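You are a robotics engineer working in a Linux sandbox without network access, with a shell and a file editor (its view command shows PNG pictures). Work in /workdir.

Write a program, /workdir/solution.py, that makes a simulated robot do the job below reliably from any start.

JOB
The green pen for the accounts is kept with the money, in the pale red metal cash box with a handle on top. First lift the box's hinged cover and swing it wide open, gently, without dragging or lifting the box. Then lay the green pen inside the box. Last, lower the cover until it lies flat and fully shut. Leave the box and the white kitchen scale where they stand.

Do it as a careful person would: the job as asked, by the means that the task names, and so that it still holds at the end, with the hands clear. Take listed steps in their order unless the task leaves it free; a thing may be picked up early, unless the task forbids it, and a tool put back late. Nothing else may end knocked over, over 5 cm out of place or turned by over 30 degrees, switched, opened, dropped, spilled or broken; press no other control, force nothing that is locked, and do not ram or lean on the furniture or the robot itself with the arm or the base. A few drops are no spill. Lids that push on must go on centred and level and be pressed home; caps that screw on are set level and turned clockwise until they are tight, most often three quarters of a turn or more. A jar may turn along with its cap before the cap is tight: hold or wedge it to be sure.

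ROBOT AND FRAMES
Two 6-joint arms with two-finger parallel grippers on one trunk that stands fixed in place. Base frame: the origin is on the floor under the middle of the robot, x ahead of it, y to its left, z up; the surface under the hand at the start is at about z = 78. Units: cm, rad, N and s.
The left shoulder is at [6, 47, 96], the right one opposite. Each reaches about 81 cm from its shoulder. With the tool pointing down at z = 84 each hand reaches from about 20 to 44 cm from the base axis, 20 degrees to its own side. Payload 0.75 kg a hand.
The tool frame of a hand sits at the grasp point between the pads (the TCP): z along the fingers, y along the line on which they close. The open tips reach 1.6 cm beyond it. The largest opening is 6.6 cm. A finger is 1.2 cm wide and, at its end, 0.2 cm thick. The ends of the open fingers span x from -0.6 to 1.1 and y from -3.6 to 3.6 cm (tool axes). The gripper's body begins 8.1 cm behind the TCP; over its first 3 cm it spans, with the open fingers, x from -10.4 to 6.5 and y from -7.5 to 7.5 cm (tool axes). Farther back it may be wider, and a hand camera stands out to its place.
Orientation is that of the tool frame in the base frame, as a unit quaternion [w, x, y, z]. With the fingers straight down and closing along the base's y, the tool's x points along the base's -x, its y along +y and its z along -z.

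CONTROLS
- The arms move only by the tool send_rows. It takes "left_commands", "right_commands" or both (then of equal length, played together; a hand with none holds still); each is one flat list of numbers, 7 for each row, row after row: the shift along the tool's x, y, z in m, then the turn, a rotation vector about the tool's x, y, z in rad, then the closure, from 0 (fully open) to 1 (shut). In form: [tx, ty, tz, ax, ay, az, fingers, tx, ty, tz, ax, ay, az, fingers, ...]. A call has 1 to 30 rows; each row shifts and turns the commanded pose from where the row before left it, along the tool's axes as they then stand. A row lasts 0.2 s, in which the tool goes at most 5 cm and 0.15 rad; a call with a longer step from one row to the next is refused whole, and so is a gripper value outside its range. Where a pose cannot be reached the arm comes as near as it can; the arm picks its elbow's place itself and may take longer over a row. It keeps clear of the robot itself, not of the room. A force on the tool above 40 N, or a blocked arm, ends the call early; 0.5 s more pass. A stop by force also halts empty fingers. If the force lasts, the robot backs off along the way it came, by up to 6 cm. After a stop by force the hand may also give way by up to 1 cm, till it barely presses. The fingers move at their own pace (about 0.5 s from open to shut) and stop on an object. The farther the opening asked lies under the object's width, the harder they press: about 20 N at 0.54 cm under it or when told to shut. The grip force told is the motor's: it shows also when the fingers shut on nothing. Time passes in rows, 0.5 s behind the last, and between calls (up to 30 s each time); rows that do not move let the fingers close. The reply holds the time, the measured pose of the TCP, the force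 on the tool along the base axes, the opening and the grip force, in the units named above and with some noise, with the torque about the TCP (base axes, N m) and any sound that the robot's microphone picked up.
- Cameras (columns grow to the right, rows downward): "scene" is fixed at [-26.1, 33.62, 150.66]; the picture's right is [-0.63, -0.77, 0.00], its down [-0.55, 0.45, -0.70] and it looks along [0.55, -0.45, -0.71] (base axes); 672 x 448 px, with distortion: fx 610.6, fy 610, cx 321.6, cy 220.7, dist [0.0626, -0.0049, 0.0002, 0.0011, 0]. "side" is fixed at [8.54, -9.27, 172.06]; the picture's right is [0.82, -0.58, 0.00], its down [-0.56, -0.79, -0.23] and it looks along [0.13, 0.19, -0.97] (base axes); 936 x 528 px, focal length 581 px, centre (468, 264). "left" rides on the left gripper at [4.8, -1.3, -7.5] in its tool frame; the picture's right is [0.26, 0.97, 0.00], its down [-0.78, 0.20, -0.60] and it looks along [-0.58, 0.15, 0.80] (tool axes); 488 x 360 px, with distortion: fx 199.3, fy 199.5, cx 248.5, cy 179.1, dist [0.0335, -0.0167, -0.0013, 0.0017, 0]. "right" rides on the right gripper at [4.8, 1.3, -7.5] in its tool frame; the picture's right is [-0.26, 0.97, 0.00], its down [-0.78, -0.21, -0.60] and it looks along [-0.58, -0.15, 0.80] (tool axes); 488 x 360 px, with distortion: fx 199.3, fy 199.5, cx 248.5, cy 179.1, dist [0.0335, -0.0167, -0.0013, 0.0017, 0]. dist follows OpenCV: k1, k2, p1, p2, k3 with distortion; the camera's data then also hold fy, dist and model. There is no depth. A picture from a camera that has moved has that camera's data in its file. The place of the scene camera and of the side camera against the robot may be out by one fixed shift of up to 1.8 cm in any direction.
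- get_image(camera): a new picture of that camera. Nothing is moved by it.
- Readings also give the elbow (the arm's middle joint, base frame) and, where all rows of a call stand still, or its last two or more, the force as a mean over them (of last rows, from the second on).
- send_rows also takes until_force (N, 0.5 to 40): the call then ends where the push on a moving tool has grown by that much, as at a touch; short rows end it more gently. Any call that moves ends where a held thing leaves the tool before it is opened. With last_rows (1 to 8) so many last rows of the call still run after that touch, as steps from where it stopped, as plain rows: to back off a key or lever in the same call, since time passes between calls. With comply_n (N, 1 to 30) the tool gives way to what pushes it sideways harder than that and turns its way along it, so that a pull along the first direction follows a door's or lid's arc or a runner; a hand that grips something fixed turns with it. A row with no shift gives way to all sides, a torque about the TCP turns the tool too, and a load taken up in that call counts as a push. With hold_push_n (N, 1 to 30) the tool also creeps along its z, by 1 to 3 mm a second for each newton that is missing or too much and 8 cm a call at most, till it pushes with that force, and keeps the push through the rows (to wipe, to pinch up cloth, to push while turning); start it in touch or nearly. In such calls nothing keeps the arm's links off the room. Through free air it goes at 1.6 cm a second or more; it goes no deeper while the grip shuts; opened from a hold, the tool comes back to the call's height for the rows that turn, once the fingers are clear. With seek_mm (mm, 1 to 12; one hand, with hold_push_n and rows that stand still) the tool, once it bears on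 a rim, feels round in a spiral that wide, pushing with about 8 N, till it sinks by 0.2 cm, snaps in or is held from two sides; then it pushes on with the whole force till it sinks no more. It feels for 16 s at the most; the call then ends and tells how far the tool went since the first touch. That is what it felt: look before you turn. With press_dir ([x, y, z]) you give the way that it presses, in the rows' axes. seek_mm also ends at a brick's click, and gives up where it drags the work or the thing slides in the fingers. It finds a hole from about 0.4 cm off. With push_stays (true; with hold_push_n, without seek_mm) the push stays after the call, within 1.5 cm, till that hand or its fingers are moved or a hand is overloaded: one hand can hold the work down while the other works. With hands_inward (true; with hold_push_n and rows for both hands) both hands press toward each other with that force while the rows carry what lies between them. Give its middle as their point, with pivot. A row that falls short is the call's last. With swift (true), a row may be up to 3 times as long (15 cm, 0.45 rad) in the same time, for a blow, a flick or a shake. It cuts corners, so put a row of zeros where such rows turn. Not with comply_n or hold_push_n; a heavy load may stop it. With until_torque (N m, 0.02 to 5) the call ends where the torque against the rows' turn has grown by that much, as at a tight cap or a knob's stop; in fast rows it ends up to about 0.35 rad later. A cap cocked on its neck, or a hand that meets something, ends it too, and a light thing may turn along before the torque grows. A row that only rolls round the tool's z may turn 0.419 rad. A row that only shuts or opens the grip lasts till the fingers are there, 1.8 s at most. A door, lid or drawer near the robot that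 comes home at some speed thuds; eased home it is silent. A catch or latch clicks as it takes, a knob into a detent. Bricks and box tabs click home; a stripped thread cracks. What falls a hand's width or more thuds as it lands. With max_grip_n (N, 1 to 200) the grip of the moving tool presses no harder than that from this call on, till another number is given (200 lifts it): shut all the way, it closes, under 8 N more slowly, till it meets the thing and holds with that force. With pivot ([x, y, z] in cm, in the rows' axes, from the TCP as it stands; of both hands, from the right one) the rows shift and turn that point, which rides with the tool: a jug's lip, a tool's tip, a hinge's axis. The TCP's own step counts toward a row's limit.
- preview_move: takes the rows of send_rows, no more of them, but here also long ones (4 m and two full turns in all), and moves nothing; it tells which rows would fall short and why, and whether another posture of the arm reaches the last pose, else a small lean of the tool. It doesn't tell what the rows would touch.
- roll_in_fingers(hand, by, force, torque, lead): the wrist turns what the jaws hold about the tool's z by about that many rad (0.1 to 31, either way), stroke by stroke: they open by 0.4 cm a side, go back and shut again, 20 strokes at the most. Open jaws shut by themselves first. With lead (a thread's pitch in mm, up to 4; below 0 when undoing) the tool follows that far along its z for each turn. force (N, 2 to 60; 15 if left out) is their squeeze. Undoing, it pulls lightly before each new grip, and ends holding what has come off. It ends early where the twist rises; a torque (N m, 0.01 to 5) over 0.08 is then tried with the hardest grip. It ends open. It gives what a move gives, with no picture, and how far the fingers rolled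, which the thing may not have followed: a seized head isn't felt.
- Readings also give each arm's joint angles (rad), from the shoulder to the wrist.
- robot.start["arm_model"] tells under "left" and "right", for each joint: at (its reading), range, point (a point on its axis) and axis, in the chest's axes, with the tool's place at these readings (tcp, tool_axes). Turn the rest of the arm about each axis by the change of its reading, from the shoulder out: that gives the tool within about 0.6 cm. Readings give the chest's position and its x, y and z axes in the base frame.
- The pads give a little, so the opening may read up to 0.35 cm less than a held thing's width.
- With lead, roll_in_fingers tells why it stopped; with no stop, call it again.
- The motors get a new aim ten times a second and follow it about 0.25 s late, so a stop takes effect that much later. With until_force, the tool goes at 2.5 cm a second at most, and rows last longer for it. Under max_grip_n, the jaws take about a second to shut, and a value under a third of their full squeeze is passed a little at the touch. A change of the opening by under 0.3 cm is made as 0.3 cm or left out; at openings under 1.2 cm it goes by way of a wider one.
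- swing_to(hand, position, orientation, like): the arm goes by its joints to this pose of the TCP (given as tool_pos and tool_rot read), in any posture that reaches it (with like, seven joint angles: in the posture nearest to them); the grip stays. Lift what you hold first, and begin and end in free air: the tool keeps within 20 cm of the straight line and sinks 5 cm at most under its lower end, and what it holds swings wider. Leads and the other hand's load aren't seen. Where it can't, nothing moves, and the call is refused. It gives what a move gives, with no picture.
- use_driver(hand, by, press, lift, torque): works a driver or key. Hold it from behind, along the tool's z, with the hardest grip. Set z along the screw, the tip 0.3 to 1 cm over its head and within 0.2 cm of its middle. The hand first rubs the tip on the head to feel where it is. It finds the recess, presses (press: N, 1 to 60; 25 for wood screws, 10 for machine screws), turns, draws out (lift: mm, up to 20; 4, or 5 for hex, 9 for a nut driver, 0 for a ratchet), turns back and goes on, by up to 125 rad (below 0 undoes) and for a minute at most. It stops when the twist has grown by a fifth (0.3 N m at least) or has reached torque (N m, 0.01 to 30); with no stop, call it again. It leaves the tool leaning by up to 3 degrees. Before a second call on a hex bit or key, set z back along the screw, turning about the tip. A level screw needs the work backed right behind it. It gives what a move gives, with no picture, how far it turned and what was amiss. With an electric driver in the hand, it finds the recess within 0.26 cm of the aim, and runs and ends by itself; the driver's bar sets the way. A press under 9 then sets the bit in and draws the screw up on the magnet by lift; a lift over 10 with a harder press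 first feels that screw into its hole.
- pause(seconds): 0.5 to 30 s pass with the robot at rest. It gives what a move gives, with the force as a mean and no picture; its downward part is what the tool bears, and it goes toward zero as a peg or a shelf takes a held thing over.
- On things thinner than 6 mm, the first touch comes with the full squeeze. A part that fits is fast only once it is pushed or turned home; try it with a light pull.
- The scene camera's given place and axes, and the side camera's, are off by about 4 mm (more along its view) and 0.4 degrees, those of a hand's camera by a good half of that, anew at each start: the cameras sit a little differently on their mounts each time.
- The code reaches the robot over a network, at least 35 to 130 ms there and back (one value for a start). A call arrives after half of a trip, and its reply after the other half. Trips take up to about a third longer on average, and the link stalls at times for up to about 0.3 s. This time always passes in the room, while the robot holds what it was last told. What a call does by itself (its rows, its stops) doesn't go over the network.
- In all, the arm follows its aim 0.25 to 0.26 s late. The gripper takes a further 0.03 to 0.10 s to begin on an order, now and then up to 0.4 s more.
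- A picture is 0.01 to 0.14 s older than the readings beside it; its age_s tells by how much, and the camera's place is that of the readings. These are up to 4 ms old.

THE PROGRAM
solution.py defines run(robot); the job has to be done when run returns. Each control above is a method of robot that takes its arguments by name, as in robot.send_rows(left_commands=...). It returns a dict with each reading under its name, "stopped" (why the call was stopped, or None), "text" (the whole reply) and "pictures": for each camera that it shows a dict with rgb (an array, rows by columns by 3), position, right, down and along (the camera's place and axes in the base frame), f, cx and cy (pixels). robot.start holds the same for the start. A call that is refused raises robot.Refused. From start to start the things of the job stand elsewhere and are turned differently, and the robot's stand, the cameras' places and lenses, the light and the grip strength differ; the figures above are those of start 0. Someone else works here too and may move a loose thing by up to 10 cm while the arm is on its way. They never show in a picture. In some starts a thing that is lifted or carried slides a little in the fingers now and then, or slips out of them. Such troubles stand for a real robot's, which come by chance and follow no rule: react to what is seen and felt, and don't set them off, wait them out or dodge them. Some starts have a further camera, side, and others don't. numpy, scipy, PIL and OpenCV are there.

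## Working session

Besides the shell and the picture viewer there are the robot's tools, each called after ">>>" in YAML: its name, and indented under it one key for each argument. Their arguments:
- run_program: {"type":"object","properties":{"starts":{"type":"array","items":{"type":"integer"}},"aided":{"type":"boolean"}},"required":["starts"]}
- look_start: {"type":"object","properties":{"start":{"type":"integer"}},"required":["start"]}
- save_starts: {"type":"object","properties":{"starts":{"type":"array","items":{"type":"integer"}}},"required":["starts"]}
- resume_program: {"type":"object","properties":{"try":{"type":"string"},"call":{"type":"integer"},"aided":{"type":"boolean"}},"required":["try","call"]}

Start 0 reads:
time: 0.0
left_tool_pos: [22.41, 18.37, 113.96]
left_tool_rot: [-0.003, 0.0, 1.0, 0.003]
left_wrist_force: [0.4, 0.1, -0.3]
left_torque: [0.03, 0.0, 0.01]
left_gripper_width: 6.6
left_finger_force: 0.1
left_joint angles: [1.049, -0.061, 0.0, 1.374, 0.003, 1.836, 1.047]
left_elbow: [8.1, 43.4, 126.29]
right_tool_pos: [28.71, -4.19, 106.13]
right_tool_rot: [-0.004, 0.0, 1.0, -0.007]
right_wrist_force: [-0.2, 0.6, 0.1]
right_torque: [0.02, -0.01, 0.0]
right_gripper_width: 6.6
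right_finger_force: 0.0
right_joint angles: [1.082, 0.496, 0.0, 0.855, 0.002, 1.806, 1.082]
right_elbow: [15.09, -29.81, 119.6]
chest position: [0.0, 0.0, 96.0]
chest axes: [[1.0, -0.0002, 0.0], [0.0002, 1.0, 0.0], [0.0, 0.0, 1.0]]
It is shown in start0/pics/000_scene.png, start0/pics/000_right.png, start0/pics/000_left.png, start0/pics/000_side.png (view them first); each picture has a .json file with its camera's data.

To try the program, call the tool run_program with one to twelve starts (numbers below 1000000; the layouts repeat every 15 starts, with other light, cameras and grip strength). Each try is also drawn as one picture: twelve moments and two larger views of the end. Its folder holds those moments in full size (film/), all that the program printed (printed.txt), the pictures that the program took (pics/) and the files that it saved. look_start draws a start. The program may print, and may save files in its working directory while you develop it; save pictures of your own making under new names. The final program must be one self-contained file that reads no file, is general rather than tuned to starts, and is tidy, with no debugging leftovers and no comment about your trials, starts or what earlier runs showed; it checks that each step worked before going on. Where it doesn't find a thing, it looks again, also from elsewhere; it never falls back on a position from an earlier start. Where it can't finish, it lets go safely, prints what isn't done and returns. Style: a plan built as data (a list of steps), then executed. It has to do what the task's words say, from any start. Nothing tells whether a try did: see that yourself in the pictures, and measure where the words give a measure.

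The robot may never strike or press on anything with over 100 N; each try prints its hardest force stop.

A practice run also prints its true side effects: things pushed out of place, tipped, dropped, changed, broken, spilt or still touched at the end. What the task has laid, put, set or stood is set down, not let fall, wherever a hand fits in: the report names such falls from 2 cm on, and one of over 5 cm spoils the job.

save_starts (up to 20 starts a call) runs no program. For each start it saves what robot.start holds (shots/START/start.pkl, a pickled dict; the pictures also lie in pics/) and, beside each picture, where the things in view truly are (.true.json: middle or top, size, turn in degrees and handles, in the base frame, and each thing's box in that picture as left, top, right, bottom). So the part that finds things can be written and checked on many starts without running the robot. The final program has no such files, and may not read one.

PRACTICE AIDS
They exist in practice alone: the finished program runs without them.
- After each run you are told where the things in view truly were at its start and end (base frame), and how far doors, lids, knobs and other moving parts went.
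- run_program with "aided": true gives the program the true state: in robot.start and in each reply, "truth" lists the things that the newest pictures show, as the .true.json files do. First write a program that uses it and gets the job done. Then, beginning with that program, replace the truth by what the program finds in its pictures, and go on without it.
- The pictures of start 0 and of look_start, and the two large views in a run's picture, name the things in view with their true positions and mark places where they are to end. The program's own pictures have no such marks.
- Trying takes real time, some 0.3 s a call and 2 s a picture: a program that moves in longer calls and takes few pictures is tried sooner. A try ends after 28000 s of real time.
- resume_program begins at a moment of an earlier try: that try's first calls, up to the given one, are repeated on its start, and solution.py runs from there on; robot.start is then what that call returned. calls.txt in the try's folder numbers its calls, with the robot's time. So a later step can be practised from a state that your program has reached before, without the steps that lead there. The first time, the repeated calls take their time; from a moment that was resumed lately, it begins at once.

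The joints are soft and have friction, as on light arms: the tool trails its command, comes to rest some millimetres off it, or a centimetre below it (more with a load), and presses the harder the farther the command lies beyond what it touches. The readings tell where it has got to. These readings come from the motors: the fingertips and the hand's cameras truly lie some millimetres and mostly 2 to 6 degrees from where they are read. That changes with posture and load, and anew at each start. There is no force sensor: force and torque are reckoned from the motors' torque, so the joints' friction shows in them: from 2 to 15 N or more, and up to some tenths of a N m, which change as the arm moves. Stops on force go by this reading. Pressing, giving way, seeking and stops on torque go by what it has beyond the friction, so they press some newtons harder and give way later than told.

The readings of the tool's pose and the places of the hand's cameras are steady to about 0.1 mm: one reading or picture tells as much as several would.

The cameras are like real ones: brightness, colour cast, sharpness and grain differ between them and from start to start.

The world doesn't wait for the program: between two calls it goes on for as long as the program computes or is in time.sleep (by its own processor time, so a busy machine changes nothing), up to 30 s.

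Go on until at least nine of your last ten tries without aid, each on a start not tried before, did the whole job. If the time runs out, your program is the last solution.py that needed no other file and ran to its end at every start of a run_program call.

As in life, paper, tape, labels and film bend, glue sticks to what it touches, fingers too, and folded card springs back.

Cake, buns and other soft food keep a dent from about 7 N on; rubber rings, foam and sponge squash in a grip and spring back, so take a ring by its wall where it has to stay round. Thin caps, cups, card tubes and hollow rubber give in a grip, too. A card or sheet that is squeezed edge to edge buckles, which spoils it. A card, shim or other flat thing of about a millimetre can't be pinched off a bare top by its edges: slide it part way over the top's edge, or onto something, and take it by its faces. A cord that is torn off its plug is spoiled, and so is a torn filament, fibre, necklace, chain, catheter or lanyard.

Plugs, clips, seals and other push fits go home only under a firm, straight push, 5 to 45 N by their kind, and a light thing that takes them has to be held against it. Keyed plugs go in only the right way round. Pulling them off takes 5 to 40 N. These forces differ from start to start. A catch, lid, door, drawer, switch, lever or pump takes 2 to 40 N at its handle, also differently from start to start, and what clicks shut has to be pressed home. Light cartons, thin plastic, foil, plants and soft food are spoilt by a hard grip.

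```bash
cd /workdir; ls -laR . | head -50; cat start0/pics/*.json; nproc; free -g; python3 -c "import sys,cv2,scipy,numpy;print(sys.version,cv2.__version__,scipy.__version__,numpy.__version__)"
```

```text
.:
total 16
drwxr-xr-x  4 agent agent 4096 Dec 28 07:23 .
drwxr-xr-x 22 root  root  4096 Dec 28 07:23 ..
drwxr-xr-x  2 agent agent 4096 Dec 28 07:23 pics
drwxr-xr-x  3 agent agent 4096 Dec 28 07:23 start0

./pics:
total 8
drwxr-xr-x 2 agent agent 4096 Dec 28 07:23 .
drwxr-xr-x 4 agent agent 4096 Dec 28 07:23 ..

./start0:
total 12
drwxr-xr-x 3 agent agent 4096 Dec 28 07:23 .
drwxr-xr-x 4 agent agent 4096 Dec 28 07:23 ..
drwxr-xr-x 2 agent agent 4096 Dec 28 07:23 pics

./start0/pics:
total 1656
drwxr-xr-x 2 agent agent   4096 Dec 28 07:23 .
drwxr-xr-x 3 agent agent   4096 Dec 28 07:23 ..
-rw-r--r-- 1 agent agent    273 Jan  1  1970 000_left.json
-rw-r--r-- 1 agent agent 271430 Jan  1  1970 000_left.png
-rw-r--r-- 1 agent agent    277 Jan  1  1970 000_right.json
-rw-r--r-- 1 agent agent 224394 Jan  1  1970 000_right.png
-rw-r--r-- 1 agent agent    274 Jan  1  1970 000_scene.json
-rw-r--r-- 1 agent agent 465880 Jan  1  1970 000_scene.png
-rw-r--r-- 1 agent agent    194 Jan  1  1970 000_side.json
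-rw-r--r-- 1 agent agent 703485 Jan  1  1970 000_side.png
{"position": [17.57, 17.21, 121.4], "right": [-0.2566, 0.9665, 0.006], "down": [0.7795, 0.2034, 0.5924], "along": [0.5713, 0.1566, -0.8056], "f": 199.3, "cx": 248.5, "cy": 179.1, "fy": 199.5, "dist": [0.0335, -0.0167, -0.0013, 0.0017, 0], "model": "radial", "age_s": 0.136}{"position": [23.91, -2.83, 113.64], "right": [0.2544, 0.9669, -0.0167], "down": [0.7818, -0.1953, 0.5922], "along": [0.5693, -0.1637, -0.8057], "f": 199.3, "cx": 248.5, "cy": 179.1, "fy": 199.5, "dist": [0.0335, -0.0167, -0.0013, 0.0017, 0], "model": "radial", "age_s": 0.141}{"position": [-26.1, 33.62, 150.66], "right": [-0.6325, -0.7745, 0.0], "down": [-0.5503, 0.4494, -0.7037], "along": [0.545, -0.4451, -0.7105], "f": 610.6, "cx": 321.6, "cy": 220.7, "fy": 610.0, "dist": [0.0626, -0.0049, 0.0002, 0.0011, 0], "model": "radial", "age_s": 0.114}{"position": [8.54, -9.27, 172.06], "right": [0.8171, -0.5765, 0.0], "down": [-0.5607, -0.7946, -0.2329], "along": [0.1343, 0.1903, -0.9725], "f": 581.4, "cx": 468.0, "cy": 264.0, "age_s": 0.13}2
               total        used        free      shared  buff/cache   available
Mem:               3           0           3           0           0           3
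Swap:              0           0           0
3.13.15 (main, Aug  5 2026, 12:25:43) [GCC 15.3.0] 4.12.0 1.16.1 2.3.5
```

View /workdir/start0/pics/000_scene.png

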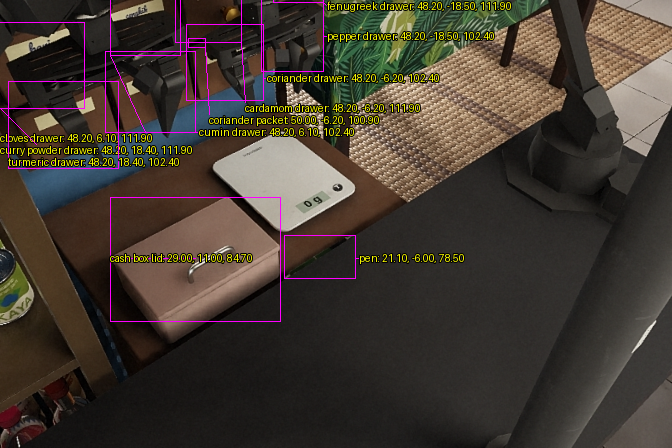

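View /workdir/start0/pics/000_right.png

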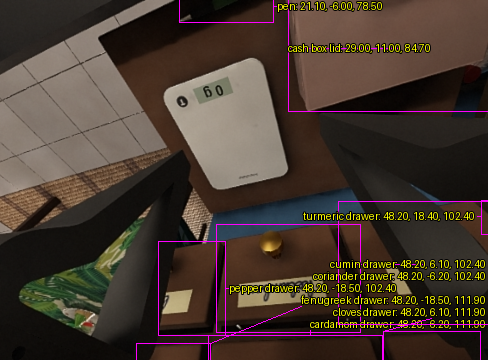

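View /workdir/start0/pics/000_left.png

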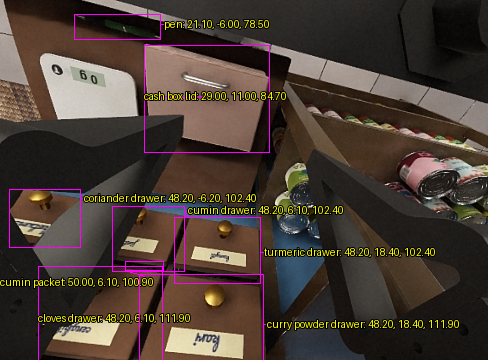

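View /workdir/start0/pics/000_side.png

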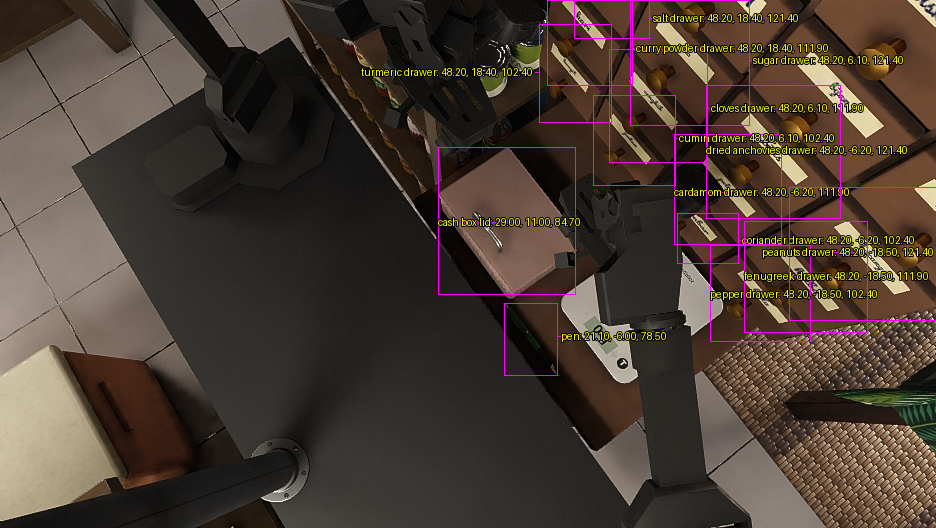

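>>> save_starts:
  starts: [0,1,2,3,4,5,6,7,8,9,10,11,12,13,14,15,16,17,18,19]

```text
shots/0: start.pkl, pics/000_scene.true.json, pics/000_right.true.json, pics/000_left.true.json, pics/000_side.true.json
shots/1: start.pkl, pics/000_scene.true.json, pics/000_right.true.json, pics/000_left.true.json, pics/000_side.true.json
shots/2: start.pkl, pics/000_scene.true.json, pics/000_right.true.json, pics/000_left.true.json, pics/000_side.true.json
shots/3: start.pkl, pics/000_scene.true.json, pics/000_right.true.json, pics/000_left.true.json, pics/000_side.true.json
shots/4: start.pkl, pics/000_scene.true.json, pics/000_right.true.json, pics/000_left.true.json, pics/000_side.true.json
shots/5: start.pkl, pics/000_scene.true.json, pics/000_right.true.json, pics/000_left.true.json, pics/000_side.true.json
shots/6: start.pkl, pics/000_scene.true.json, pics/000_right.true.json, pics/000_left.true.json, pics/000_side.true.json
shots/7: start.pkl, pics/000_scene.true.json, pics/000_right.true.json, pics/000_left.true.json, pics/000_side.true.json
shots/8: start.pkl, pics/000_scene.true.json, pics/000_right.true.json, pics/000_left.true.json, pics/000_side.true.json
shots/9: start.pkl, pics/000_scene.true.json, pics/000_right.true.json, pics/000_left.true.json, pics/000_side.true.json
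shots/10: start.pkl, pics/000_scene.true.json, pics/000_right.true.json, pics/000_left.true.json, pics/000_side.true.json
shots/11: start.pkl, pics/000_scene.true.json, pics/000_right.true.json, pics/000_left.true.json, pics/000_side.true.json
shots/12: start.pkl, pics/000_scene.true.json, pics/000_right.true.json, pics/000_left.true.json, pics/000_side.true.json
shots/13: start.pkl, pics/000_scene.true.json, pics/000_right.true.json, pics/000_left.true.json, pics/000_side.true.json
shots/14: start.pkl, pics/000_scene.true.json, pics/000_right.true.json, pics/000_left.true.json, pics/000_side.true.json
shots/15: start.pkl, pics/000_scene.true.json, pics/000_right.true.json, pics/000_left.true.json, pics/000_side.true.json
shots/16: start.pkl, pics/000_scene.true.json, pics/000_right.true.json, pics/000_left.true.json, pics/000_side.true.json
shots/17: start.pkl, pics/000_scene.true.json, pics/000_right.true.json, pics/000_left.true.json, pics/000_side.true.json
shots/18: start.pkl, pics/000_scene.true.json, pics/000_right.true.json, pics/000_left.true.json, pics/000_side.true.json
shots/19: start.pkl, pics/000_scene.true.json, pics/000_right.true.json, pics/000_left.true.json, pics/000_side.true.json
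```

```bash
cd /workdir; ls shots/0 shots/0/pics; cat shots/0/pics/000_scene.true.json; echo; python3 -c "
import pickle
d=pickle.load(open('shots/0/start.pkl','rb'))
for k,v in d.items():
    if k=='pictures':
        for c,p in v.items(): print(c,{a:(b if a!='rgb' else b.shape) for a,b in p.items()})
    else: print(k,':',v)
"
```

```text
shots/0:
pics
start.pkl

shots/0/pics:
000_left.json
000_left.png
000_left.true.json
000_right.json
000_right.png
000_right.true.json
000_scene.json
000_scene.png
000_scene.true.json
000_side.json
000_side.png
000_side.true.json
{"time_s": 0.0, "things": [{"name": "cash box lid", "centre": [29.0, 11.0, 84.7], "handles": [[24.6, 11.0, 87.6]], "moves": "turns", "axis": [0.0, 1.0, 0.0], "pivot": [36.2, 11.0, 84.1], "now": -0.0, "shut_open": [0.0, 100.0], "box": [110, 197, 280, 321]}, {"name": "pen", "centre": [21.1, -6.0, 78.5], "size": [14.2, 1.2, 1.0], "yaw": -90.0, "tilt": 0, "foot_top_z": [78.0, 79.0], "box": [284, 235, 355, 278]}, {"name": "coriander drawer", "centre": [48.2, -6.2, 102.4], "handles": [[40.4, -6.2, 101.9]], "moves": "slides", "axis": [-1.0, 0.0, 0.0], "now": 0.0, "shut_open": [0.0, 11.3], "box": [186, 24, 263, 100]}, {"name": "cardamom drawer", "centre": [48.2, -6.2, 111.9], "handles": [[40.4, -6.2, 111.4]], "moves": "slides", "axis": [-1.0, 0.0, 0.0], "now": 0.0, "shut_open": [0.0, 11.3], "box": [175, -13, 241, 42]}, {"name": "coriander packet", "centre": [50.0, -6.2, 100.9], "corners": [[54.3, -9.4, 101.2], [54.3, -3.0, 101.2], [45.7, -3.0, 101.2], [45.7, -9.4, 101.2]], "top_z": 102.1, "box": [188, 38, 205, 47]}, {"name": "cumin drawer", "centre": [48.2, 6.1, 102.4], "handles": [[40.4, 6.1, 101.9]], "moves": "slides", "axis": [-1.0, 0.0, 0.0], "now": 0.0, "shut_open": [0.0, 11.3], "box": [105, 51, 195, 132]}, {"name":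 "cloves drawer", "centre": [48.2, 6.1, 111.9], "handles": [[40.4, 6.1, 111.4]], "moves": "slides", "axis": [-1.0, 0.0, 0.0], "now": 0.0, "shut_open": [0.0, 11.3], "box": [110, -14, 180, 55]}, {"name": "cumin packet", "centre": [50.0, 6.1, 100.9], "corners": [[54.3, 2.9, 101.2], [54.3, 9.3, 101.2], [45.8, 9.3, 101.2], [45.7, 2.9, 101.2]], "top_z": 102.1}, {"name": "pepper drawer", "centre": [48.2, -18.5, 102.4], "handles": [[40.4, -18.5, 101.9]], "moves": "slides", "axis": [-1.0, 0.0, 0.0], "now": 0.0, "shut_open": [0.0, 11.3], "box": [261, -2, 323, 71]}, {"name": "fenugreek drawer", "centre": [48.2, -18.5, 111.9], "handles": [[40.4, -18.5, 111.4]], "moves": "slides", "axis": [-1.0, 0.0, 0.0], "now": -0.0, "shut_open": [0.0, 11.3], "box": [273, -12, 323, 2]}, {"name": "dried anchovies drawer", "centre": [48.2, -6.2, 121.4], "handles": [[40.4, -6.2, 120.9]], "moves": "slides", "axis": [-1.0, 0.0, 0.0], "now": 0.0, "shut_open": [0.0, 11.3]}, {"name": "curry powder drawer", "centre": [48.2, 18.4, 111.9], "handles": [[40.4, 18.4, 111.4]], "moves": "slides", "axis": [-1.0, 0.0, 0.0], "now": 0.0, "shut_open": [0.0, 11.3], "box": [-11, 22, 84, 108]}, {"name": "sugar drawer", "centre": [48.2, 6.1, 121.4], "handles": [[40.4, 6.1, 120.9]], "moves": "slides", "axis": [-1.0, 0.0, 0.0], "now": 0.0, "shut_open": [0.0, 11.3]}, {"name": "salt drawer", "centre": [48.2, 18.4, 121.4], "handles": [[40.4, 18.4, 120.9]], "moves": "slides", "axis": [-1.0, 0.0, 0.0], "now": 0.0, "shut_open": [0.0, 11.3]}, {"name": "peanuts drawer", "centre": [48.2, -18.5, 121.4], "handles": [[40.4, -18.5, 120.9]], "moves": "slides", "axis": [-1.0, 0.0, 0.0], "now": 0.0, "shut_open": [0.0, 11.3]}, {"name": "turmeric drawer", "centre": [48.2, 18.4, 102.4], "handles": [[40.4, 18.4, 101.9]], "moves": "slides", "axis":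 [-1.0, 0.0, 0.0], "now": 0.0, "shut_open": [0.0, 11.3], "box": [8, 81, 118, 168]}]}
stopped : None
text : time: 0.0
left_tool_pos: [22.41, 18.37, 113.96]
left_tool_rot: [-0.003, 0.0, 1.0, 0.003]
left_wrist_force: [0.4, 0.1, -0.3]
left_torque: [0.03, 0.0, 0.01]
left_gripper_width: 6.6
left_finger_force: 0.1
left_joint angles: [1.049, -0.061, 0.0, 1.374, 0.003, 1.836, 1.047]
left_elbow: [8.1, 43.4, 126.29]
right_tool_pos: [28.71, -4.19, 106.13]
right_tool_rot: [-0.004, 0.0, 1.0, -0.007]
right_wrist_force: [-0.2, 0.6, 0.1]
right_torque: [0.02, -0.01, 0.0]
right_gripper_width: 6.6
right_finger_force: 0.0
right_joint angles: [1.082, 0.496, 0.0, 0.855, 0.002, 1.806, 1.082]
right_elbow: [15.09, -29.81, 119.6]
chest position: [0.0, 0.0, 96.0]
chest axes: [[1.0, -0.0002, 0.0], [0.0002, 1.0, 0.0], [0.0, 0.0, 1.0]]
time : 0.0
left_tool_pos : [22.41, 18.37, 113.96]
left_tool_rot : [-0.003, 0.0, 1.0, 0.003]
left_wrist_force : [0.4, 0.1, -0.3]
left_torque : [0.03, 0.0, 0.01]
left_gripper_width : 6.6
left_finger_force : 0.1
left_joint angles : [1.049, -0.061, 0.0, 1.374, 0.003, 1.836, 1.047]
left_elbow : [8.1, 43.4, 126.29]
right_tool_pos : [28.71, -4.19, 106.13]
right_tool_rot : [-0.004, 0.0, 1.0, -0.007]
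right_wrist_force : [-0.2, 0.6, 0.1]
right_torque : [0.02, -0.01, 0.0]
right_gripper_width : 6.6
right_finger_force : 0.0
right_joint angles : [1.082, 0.496, 0.0, 0.855, 0.002, 1.806, 1.082]
right_elbow : [15.09, -29.81, 119.6]
chest position : [0.0, 0.0, 96.0]
chest axes : [[1.0, -0.0002, 0.0], [0.0002, 1.0, 0.0], [0.0, 0.0, 1.0]]
scene {'position': array([-26.1 ,  33.62, 150.66]), 'right': array([-0.6325, -0.7745,  0.    ]), 'down': array([-0.5503,  0.4494, -0.7037]), 'along': array([ 0.545 , -0.4451, -0.7105]), 'f': 610.6, 'cx': 321.6, 'cy': 220.7, 'fy': 610.0, 'dist': array([ 0.0626, -0.0049,  0.0002,  0.0011,  0.    ]), 'model': 'radial', 'age_s': 0.114, 'rgb': (448, 672, 3)}
right {'position': array([ 23.91,  -2.83, 113.64]), 'right': array([ 0.2544,  0.9669, -0.0167]), 'down': array([ 0.7818, -0.1953,  0.5922]), 'along': array([ 0.5693, -0.1637, -0.8057]), 'f': 199.3, 'cx': 248.5, 'cy': 179.1, 'fy': 199.5, 'dist': array([ 0.0335, -0.0167, -0.0013,  0.0017,  0.    ]), 'model': 'radial', 'age_s': 0.141, 'rgb': (360, 488, 3)}
left {'position': array([ 17.57,  17.21, 121.4 ]), 'right': array([-0.2566,  0.9665,  0.006 ]), 'down': array([0.7795, 0.2034, 0.5924]), 'along': array([ 0.5713,  0.1566, -0.8056]), 'f': 199.3, 'cx': 248.5, 'cy': 179.1, 'fy': 199.5, 'dist': array([ 0.0335, -0.0167, -0.0013,  0.0017,  0.    ]), 'model': 'radial', 'age_s': 0.136, 'rgb': (360, 488, 3)}
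side {'position': array([  8.54,  -9.27, 172.06]), 'right': array([ 0.8171, -0.5765,  0.    ]), 'down': array([-0.5607, -0.7946, -0.2329]), 'along': array([ 0.1343,  0.1903, -0.9725]), 'f': 581.4, 'cx': 468.0, 'cy': 264.0, 'age_s': 0.13, 'rgb': (528, 936, 3)}
arm_model : {'left': {'at': [1.04842, -0.06021, 0.0, 1.37375, 0.00262, 1.83644, 1.04772], 'range': [[-3.05433, 3.05433], [-1.81514, 1.22173], [0.0, 0.0], [0.03491, 3.10669], [-3.05433, 3.05433], [-1.8326, 2.19911], [-3.05433, 3.05433]], 'point': [[6.0, 47.0, -4.8], [6.0, 47.0, 0.0], [6.0, 47.0, 0.0], [8.06, 43.41, 30.3], [17.71, 26.65, 35.39], [22.54, 18.27, 37.94], [22.47, 18.33, 27.46]], 'axis': [[0.0, 0.0, -1.0], [0.8667, 0.4989, 0.0], [0.0, 0.0, 0.0], [0.8667, 0.4989, 0.0], [-0.4825, 0.8381, -0.2545], [0.867, 0.4983, -0.0026], [0.0064, -0.0059, 1.0]], 'slides': [False, False, False, False, False, False, False], 'tcp': [22.42, 18.39, 17.96], 'tool_axes': [[-1.0, 0.0006, 0.0056], [0.0007, 1.0, 0.0059], [-0.0056, 0.0059, -1.0]]}, 'right': {'at': [1.08245, 0.49532, 0.0, 0.85556, 0.00227, 1.80711, 1.08176], 'range': [[-3.05433, 3.05433], [-1.81514, 1.22173], [0.0, 0.0], [0.03491, 3.10669], [-3.05433, 3.05433], [-1.8326, 2.19911], [-3.05433, 3.05433]], 'point': [[6.0, -47.0, -4.81], [6.0, -47.0, 0.0], [6.0, -47.0, 0.0], [15.15, -29.78, 23.56], [24.3, -12.54, 27.93], [28.88, -3.92, 30.11], [28.78, -4.06, 19.64]], 'axis': [[0.0, 0.0, 1.0], [-0.8831, 0.4691, 0.0], [0.0, 0.0, 0.0], [-0.8831, 0.4691, 0.0], [0.4578, 0.8619, 0.2182], [-0.8834, 0.4687, 0.0021], [-0.0096, -0.0134, -0.9999]], 'slides': [False, False, False, False, False, False, False], 'tcp': [28.7, -4.19, 10.14], 'tool_axes': [[-1.0, -0.0004, 0.0088], [-0.0005, 0.9999, -0.0134], [-0.0088, -0.0134, -0.9999]]}}
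```

```bash
cd /workdir; python3 -c "
import json,glob,pickle
for s in range(20):
    seen={}
    for f in glob.glob(f'shots/{s}/pics/*.true.json'):
        d=json.load(open(f))
        items=d if isinstance(d,list) else d.get('things',d)
        for t in items:
            if 'drawer' in t['name'] or 'packet' in t['name']: continue
            t={k:v for k,v in t.items() if k!='box'}
            seen[t['name']]=t
    st=pickle.load(open(f'shots/{s}/start.pkl','rb'))
    print(s,st['left_tool_pos'],st['right_tool_pos'],st['pictures']['scene']['position'],st['pictures']['side']['position'])
    for t in seen.values(): print('   ',t)
"
```

```text
0 [22.41, 18.37, 113.96] [28.71, -4.19, 106.13] [-26.1   33.62 150.66] [  8.54  -9.27 172.06]
    {'name': 'cash box lid', 'centre': [29.0, 11.0, 84.7], 'handles': [[24.6, 11.0, 87.6]], 'moves': 'turns', 'axis': [0.0, 1.0, 0.0], 'pivot': [36.2, 11.0, 84.1], 'now': -0.0, 'shut_open': [0.0, 100.0]}
    {'name': 'pen', 'centre': [21.1, -6.0, 78.5], 'size': [14.2, 1.2, 1.0], 'yaw': -90.0, 'tilt': 0, 'foot_top_z': [78.0, 79.0]}
1 [27.5, 8.87, 110.08] [30.8, -17.56, 106.87] [-33.46 -65.74 221.05] [  2.38  -5.07 168.99]
    {'name': 'cash box lid', 'centre': [39.9, -1.9, 84.7], 'handles': [[35.5, -1.9, 87.6]], 'moves': 'turns', 'axis': [0.0, 1.0, 0.0], 'pivot': [47.1, -1.9, 84.1], 'now': -0.0, 'shut_open': [0.0, 100.0]}
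    {'name': 'pen', 'centre': [29.9, -10.6, 78.5], 'size': [14.2, 1.2, 1.0], 'yaw': -88.0, 'tilt': 0, 'foot_top_z': [78.0, 79.0]}
    {'name': 'kitchen scale tare button', 'centre': [41.4, -30.4, 79.9], 'handles': [[41.4, -30.4, 80.1]], 'moves': 'slides', 'axis': [0.0, 0.0, -1.0], 'now': -0.0, 'shut_open': [0.0, 0.2]}
2 [25.77, 13.27, 113.92] [26.23, -12.41, 108.42] [-14.86 -51.54 145.77] [-15.25  -8.41 203.05]
    {'name': 'cash box lid', 'centre': [35.6, 6.0, 84.7], 'handles': [[31.2, 6.0, 87.6]], 'moves': 'turns', 'axis': [0.0, 1.0, 0.0], 'pivot': [42.8, 6.0, 84.1], 'now': -0.0, 'shut_open': [0.0, 100.0]}
    {'name': 'pen', 'centre': [27.5, -19.4, 78.5], 'size': [14.2, 1.2, 1.0], 'yaw': -75.0, 'tilt': 0, 'foot_top_z': [78.0, 79.0]}
3 [32.64, 13.7, 106.3] [31.33, -16.56, 106.3] [ 45.41 -98.66 163.06] [ 34.28 -13.06 175.21]
    {'name': 'cash box lid', 'centre': [49.9, -0.1, 84.7], 'handles': [[45.5, -0.1, 87.6]], 'moves': 'turns', 'axis': [0.0, 1.0, 0.0], 'pivot': [57.1, -0.1, 84.1], 'now': -0.0, 'shut_open': [0.0, 100.0]}
    {'name': 'pen', 'centre': [37.8, -23.5, 78.5], 'size': [14.2, 1.2, 1.0], 'yaw': -124.0, 'tilt': 0, 'foot_top_z': [78.0, 79.0]}
    {'name': 'cash box', 'centre': [50.0, -0.1, 81.0], 'size': [20.0, 14.0, 6.0], 'yaw': -90.0, 'tilt': 0, 'foot_top_z': [78.0, 84.0]}
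    {'name': 'kitchen scale tare button', 'centre': [51.4, -28.6, 79.9], 'handles': [[51.4, -28.6, 80.1]], 'moves': 'slides', 'axis': [0.0, 0.0, -1.0], 'now': -0.0, 'shut_open': [0.0, 0.2]}
4 [26.23, 12.31, 109.52] [27.41, -9.53, 106.32] [  9.   -66.19 136.69] [  0.55  -4.14 170.4 ]
    {'name': 'cash box lid', 'centre': [35.8, 6.0, 84.7], 'handles': [[31.4, 6.0, 87.6]], 'moves': 'turns', 'axis': [0.0, 1.0, 0.0], 'pivot': [43.0, 6.0, 84.1], 'now': -0.0, 'shut_open': [0.0, 100.0]}
    {'name': 'pen', 'centre': [28.3, -15.1, 78.5], 'size': [14.2, 1.2, 1.0], 'yaw': 48.0, 'tilt': 0, 'foot_top_z': [78.0, 79.0]}
    {'name': 'kitchen scale tare button', 'centre': [37.3, -22.5, 79.9], 'handles': [[37.3, -22.5, 80.1]], 'moves': 'slides', 'axis': [0.0, 0.0, -1.0], 'now': -0.0, 'shut_open': [0.0, 0.2]}
5 [25.64, 13.76, 115.16] [27.5, -9.37, 106.81] [ 10.24 -85.31 166.36] [ -6.08 -18.37 201.98]
    {'name': 'cash box lid', 'centre': [39.9, 8.8, 84.7], 'handles': [[35.5, 8.8, 87.6]], 'moves': 'turns', 'axis': [0.0, 1.0, 0.0], 'pivot': [47.1, 8.8, 84.1], 'now': -0.0, 'shut_open': [0.0, 100.0]}
    {'name': 'pen', 'centre': [32.4, -12.4, 78.5], 'size': [14.2, 1.2, 1.0], 'yaw': 66.0, 'tilt': 0, 'foot_top_z': [78.0, 79.0]}
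6 [28.84, 20.26, 111.22] [27.78, -8.21, 106.26] [-14.42  40.47 151.56] [ -3.23 -22.11 169.25]
    {'name': 'cash box lid', 'centre': [29.6, 11.0, 84.7], 'handles': [[25.2, 11.0, 87.6]], 'moves': 'turns', 'axis': [0.0, 1.0, 0.0], 'pivot': [36.8, 11.0, 84.1], 'now': -0.0, 'shut_open': [0.0, 100.0]}
    {'name': 'pen', 'centre': [24.1, -19.1, 78.5], 'size': [14.2, 1.2, 1.0], 'yaw': 67.0, 'tilt': 0, 'foot_top_z': [78.0, 79.0]}
7 [27.7, 8.57, 107.1] [29.66, -19.37, 111.3] [ 34.56 -56.5  155.49] [  2.18   2.87 169.55]
    {'name': 'cash box lid', 'centre': [39.9, -1.6, 84.7], 'handles': [[35.5, -1.6, 87.6]], 'moves': 'turns', 'axis': [0.0, 1.0, 0.0], 'pivot': [47.1, -1.6, 84.1], 'now': -0.0, 'shut_open': [0.0, 100.0]}
    {'name': 'pen', 'centre': [27.9, -19.4, 78.5], 'size': [14.2, 1.2, 1.0], 'yaw': 128.0, 'tilt': 0, 'foot_top_z': [78.0, 79.0]}
8 [29.95, 46.99, 110.05] [31.07, -17.04, 110.46] [-15.59 -41.09 143.66] [ -6.14   4.85 212.73]
    {'name': 'cash box lid', 'centre': [44.9, -6.3, 84.7], 'handles': [[40.5, -6.3, 87.6]], 'moves': 'turns', 'axis': [0.0, 1.0, 0.0], 'pivot': [52.1, -6.3, 84.1], 'now': -0.0, 'shut_open': [0.0, 100.0]}
    {'name': 'pen', 'centre': [29.5, -12.1, 78.5], 'size': [14.2, 1.2, 1.0], 'yaw': -89.0, 'tilt': 0, 'foot_top_z': [78.0, 79.0]}
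    {'name': 'evaporated milk can', 'centre': [42.9, 47.5, 84.0], 'size': [7.4, 7.4, 8.0], 'yaw': -95.0, 'tilt': 0, 'foot_top_z': [80.0, 88.0]}
    {'name': 'lychees can', 'centre': [43.1, 39.6, 84.0], 'size': [7.4, 7.4, 8.0], 'yaw': -98.0, 'tilt': 0, 'foot_top_z': [80.0, 88.0]}
    {'name': 'coconut jam can', 'centre': [42.9, 55.9, 84.0], 'size': [7.4, 7.4, 8.0], 'yaw': -91.0, 'tilt': 0, 'foot_top_z': [80.0, 88.0]}
9 [26.6, 11.44, 106.86] [27.97, -7.55, 106.76] [ 32.   -52.97 157.02] [-18.23 -11.77 202.82]
    {'name': 'cash box lid', 'centre': [34.9, 6.5, 84.7], 'handles': [[30.5, 6.5, 87.6]], 'moves': 'turns', 'axis': [0.0, 1.0, 0.0], 'pivot': [42.1, 6.5, 84.1], 'now': -0.0, 'shut_open': [0.0, 100.0]}
    {'name': 'pen', 'centre': [24.8, -18.7, 78.5], 'size': [14.2, 1.2, 1.0], 'yaw': 101.0, 'tilt': 0, 'foot_top_z': [78.0, 79.0]}
    {'name': 'cash box', 'centre': [35.0, 6.5, 81.0], 'size': [20.0, 14.0, 6.0], 'yaw': -90.0, 'tilt': 0, 'foot_top_z': [78.0, 84.0]}
10 [27.05, 10.38, 106.24] [26.31, -12.13, 110.6] [ 33.11 -71.6  139.28] [ 18.24  -1.43 174.1 ]
    {'name': 'cash box lid', 'centre': [34.8, 1.0, 84.7], 'handles': [[30.4, 1.0, 87.6]], 'moves': 'turns', 'axis': [0.0, 1.0, 0.0], 'pivot': [42.0, 1.0, 84.1], 'now': -0.0, 'shut_open': [0.0, 100.0]}
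    {'name': 'pen', 'centre': [26.7, -20.8, 78.5], 'size': [14.2, 1.2, 1.0], 'yaw': 66.0, 'tilt': 0, 'foot_top_z': [78.0, 79.0]}
    {'name': 'cash box', 'centre': [34.9, 1.0, 81.0], 'size': [20.0, 14.0, 6.0], 'yaw': -90.0, 'tilt': 0, 'foot_top_z': [78.0, 84.0]}
    {'name': 'coconut jam can', 'centre': [47.0, 25.2, 84.0], 'size': [7.4, 7.4, 8.0], 'yaw': -81.0, 'tilt': 0, 'foot_top_z': [80.0, 88.0]}
11 [27.91, 7.75, 106.75] [31.3, -16.59, 106.84] [-18.58 -55.06 135.4 ] [  9.16  -9.03 172.85]
    {'name': 'cash box lid', 'centre': [44.9, 1.0, 84.7], 'handles': [[40.5, 1.0, 87.6]], 'moves': 'turns', 'axis': [0.0, 1.0, 0.0], 'pivot': [52.1, 1.0, 84.1], 'now': -0.0, 'shut_open': [0.0, 100.0]}
    {'name': 'pen', 'centre': [31.1, -18.5, 78.5], 'size': [14.2, 1.2, 1.0], 'yaw': 72.0, 'tilt': 0, 'foot_top_z': [78.0, 79.0]}
    {'name': 'cash box', 'centre': [45.0, 1.0, 81.0], 'size': [20.0, 14.0, 6.0], 'yaw': -90.0, 'tilt': 0, 'foot_top_z': [78.0, 84.0]}
    {'name': 'kitchen scale tare button', 'centre': [46.4, -27.5, 79.9], 'handles': [[46.4, -27.5, 80.1]], 'moves': 'slides', 'axis': [0.0, 0.0, -1.0], 'now': -0.0, 'shut_open': [0.0, 0.2]}
12 [30.05, 47.09, 114.52] [34.22, -44.47, 114.69] [ 43.18 -80.75 200.98] [ 15.71 -18.53 192.16]
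    {'name': 'cash box lid', 'centre': [39.9, -11.1, 84.7], 'handles': [[35.5, -11.1, 87.6]], 'moves': 'turns', 'axis': [0.0, 1.0, 0.0], 'pivot': [47.1, -11.1, 84.1], 'now': -0.0, 'shut_open': [0.0, 100.0]}
    {'name': 'pen', 'centre': [28.2, -41.3, 78.5], 'size': [14.2, 1.2, 1.0], 'yaw': 84.0, 'tilt': 0, 'foot_top_z': [78.0, 79.0]}
13 [30.21, 18.62, 110.69] [28.04, -7.33, 106.24] [-16.23  42.6  142.69] [ -4.99 -11.01 204.3 ]
    {'name': 'cash box lid', 'centre': [40.0, 11.0, 84.7], 'handles': [[35.6, 11.0, 87.6]], 'moves': 'turns', 'axis': [0.0, 1.0, 0.0], 'pivot': [47.2, 11.0, 84.1], 'now': -0.0, 'shut_open': [0.0, 100.0]}
    {'name': 'pen', 'centre': [31.6, -12.9, 78.5], 'size': [14.2, 1.2, 1.0], 'yaw': 109.0, 'tilt': 0, 'foot_top_z': [78.0, 79.0]}
    {'name': 'kitchen scale tare button', 'centre': [41.5, -17.5, 79.9], 'handles': [[41.5, -17.5, 80.1]], 'moves': 'slides', 'axis': [0.0, 0.0, -1.0], 'now': -0.0, 'shut_open': [0.0, 0.2]}
    {'name': 'cash box', 'centre': [40.1, 11.0, 81.0], 'size': [20.0, 14.0, 6.0], 'yaw': -90.0, 'tilt': 0, 'foot_top_z': [78.0, 84.0]}
14 [25.6, 13.18, 109.21] [26.47, -11.83, 110.04] [ 39.3  -54.64 152.16] [ -0.25  -0.72 169.95]
    {'name': 'cash box lid', 'centre': [33.8, 6.0, 84.7], 'handles': [[29.4, 6.0, 87.6]], 'moves': 'turns', 'axis': [0.0, 1.0, 0.0], 'pivot': [41.0, 6.0, 84.1], 'now': -0.0, 'shut_open': [0.0, 100.0]}
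    {'name': 'pen', 'centre': [27.8, -16.2, 78.5], 'size': [14.2, 1.2, 1.0], 'yaw': -112.0, 'tilt': 0, 'foot_top_z': [78.0, 79.0]}
15 [21.55, 19.21, 115.82] [28.92, -1.87, 106.11] [-25.6   40.24 146.57] [  5.72  -5.17 172.22]
    {'name': 'cash box lid', 'centre': [29.0, 11.0, 84.7], 'handles': [[24.6, 11.0, 87.6]], 'moves': 'turns', 'axis': [0.0, 1.0, 0.0], 'pivot': [36.2, 11.0, 84.1], 'now': -0.0, 'shut_open': [0.0, 100.0]}
    {'name': 'pen', 'centre': [21.1, -6.0, 78.5], 'size': [14.2, 1.2, 1.0], 'yaw': -90.0, 'tilt': 0, 'foot_top_z': [78.0, 79.0]}
    {'name': 'cash box', 'centre': [29.1, 11.0, 81.0], 'size': [20.0, 14.0, 6.0], 'yaw': -90.0, 'tilt': 0, 'foot_top_z': [78.0, 84.0]}
16 [28.18, 6.98, 110.07] [30.49, -18.1, 106.89] [ 26.63 -98.11 156.27] [ 14.86  -4.63 172.12]
    {'name': 'cash box lid', 'centre': [39.9, -1.9, 84.7], 'handles': [[35.5, -1.9, 87.6]], 'moves': 'turns', 'axis': [0.0, 1.0, 0.0], 'pivot': [47.1, -1.9, 84.1], 'now': -0.0, 'shut_open': [0.0, 100.0]}
    {'name': 'pen', 'centre': [29.9, -10.6, 78.5], 'size': [14.2, 1.2, 1.0], 'yaw': -88.0, 'tilt': 0, 'foot_top_z': [78.0, 79.0]}
    {'name': 'kitchen scale tare button', 'centre': [41.4, -30.4, 79.9], 'handles': [[41.4, -30.4, 80.1]], 'moves': 'slides', 'axis': [0.0, 0.0, -1.0], 'now': -0.0, 'shut_open': [0.0, 0.2]}
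17 [25.37, 14.01, 116.78] [27.52, -9.09, 106.3] [  6.63 -69.09 137.67] [  5.95 -10.17 173.01]
    {'name': 'cash box lid', 'centre': [35.6, 6.0, 84.7], 'handles': [[31.2, 6.0, 87.6]], 'moves': 'turns', 'axis': [0.0, 1.0, 0.0], 'pivot': [42.8, 6.0, 84.1], 'now': -0.0, 'shut_open': [0.0, 100.0]}
    {'name': 'pen', 'centre': [27.5, -19.4, 78.5], 'size': [14.2, 1.2, 1.0], 'yaw': -75.0, 'tilt': 0, 'foot_top_z': [78.0, 79.0]}
18 [27.81, 8.42, 106.25] [26.09, -12.65, 111.63] [ 40.41 -75.77 139.68] [ 26.33 -16.37 210.46]
    {'name': 'cash box lid', 'centre': [49.9, -0.1, 84.7], 'handles': [[45.5, -0.1, 87.6]], 'moves': 'turns', 'axis': [0.0, 1.0, 0.0], 'pivot': [57.1, -0.1, 84.1], 'now': -0.0, 'shut_open': [0.0, 100.0]}
    {'name': 'pen', 'centre': [37.8, -23.5, 78.5], 'size': [14.2, 1.2, 1.0], 'yaw': -124.0, 'tilt': 0, 'foot_top_z': [78.0, 79.0]}
    {'name': 'cash box', 'centre': [50.0, -0.1, 81.0], 'size': [20.0, 14.0, 6.0], 'yaw': -90.0, 'tilt': 0, 'foot_top_z': [78.0, 84.0]}
19 [25.91, 12.98, 112.0] [27.57, -8.82, 106.33] [ 40.71 -65.14 138.31] [ -4.67  -3.89 168.4 ]
    {'name': 'cash box lid', 'centre': [35.8, 6.0, 84.7], 'handles': [[31.4, 6.0, 87.6]], 'moves': 'turns', 'axis': [0.0, 1.0, 0.0], 'pivot': [43.0, 6.0, 84.1], 'now': -0.0, 'shut_open': [0.0, 100.0]}
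    {'name': 'pen', 'centre': [28.3, -15.1, 78.5], 'size': [14.2, 1.2, 1.0], 'yaw': 47.0, 'tilt': 0, 'foot_top_z': [78.0, 79.0]}
```

```bash
cd /workdir; mkdir -p my; cat > my/sheet.py <<'E'
import pickle,sys,cv2,numpy as np
def sheet(cam,starts,out,cols=3,scale=1):
    ims=[]
    for s in starts:
        d=pickle.load(open(f'shots/{s}/start.pkl','rb'))
        if cam not in d['pictures']: continue
        im=d['pictures'][cam]['rgb'][:,:,::-1].copy()
        im=cv2.resize(im,None,fx=scale,fy=scale)
        cv2.putText(im,str(s),(5,25),0,0.8,(0,255,255),2)
        ims.append(im)
    h=max(i.shape[0] for i in ims);w=max(i.shape[1] for i in ims)
    rows=(len(ims)+cols-1)//cols
    S=np.zeros((rows*h,cols*w,3),np.uint8)
    for k,i in enumerate(ims): S[k//cols*h:k//cols*h+i.shape[0],k%cols*w:k%cols*w+i.shape[1]]=i
    cv2.imwrite(out,S)
if __name__=='__main__':
    sheet('scene',range(0,9),'my/sc0.png')
    sheet('scene',range(9,18),'my/sc1.png')
    sheet('left',range(0,16),'my/l0.png',4)
    sheet('right',range(0,16),'my/r0.png',4)
    sheet('side',range(0,9),'my/sd0.png',3,0.7)
E
python3 my/sheet.py
```

```text
(no output)
```

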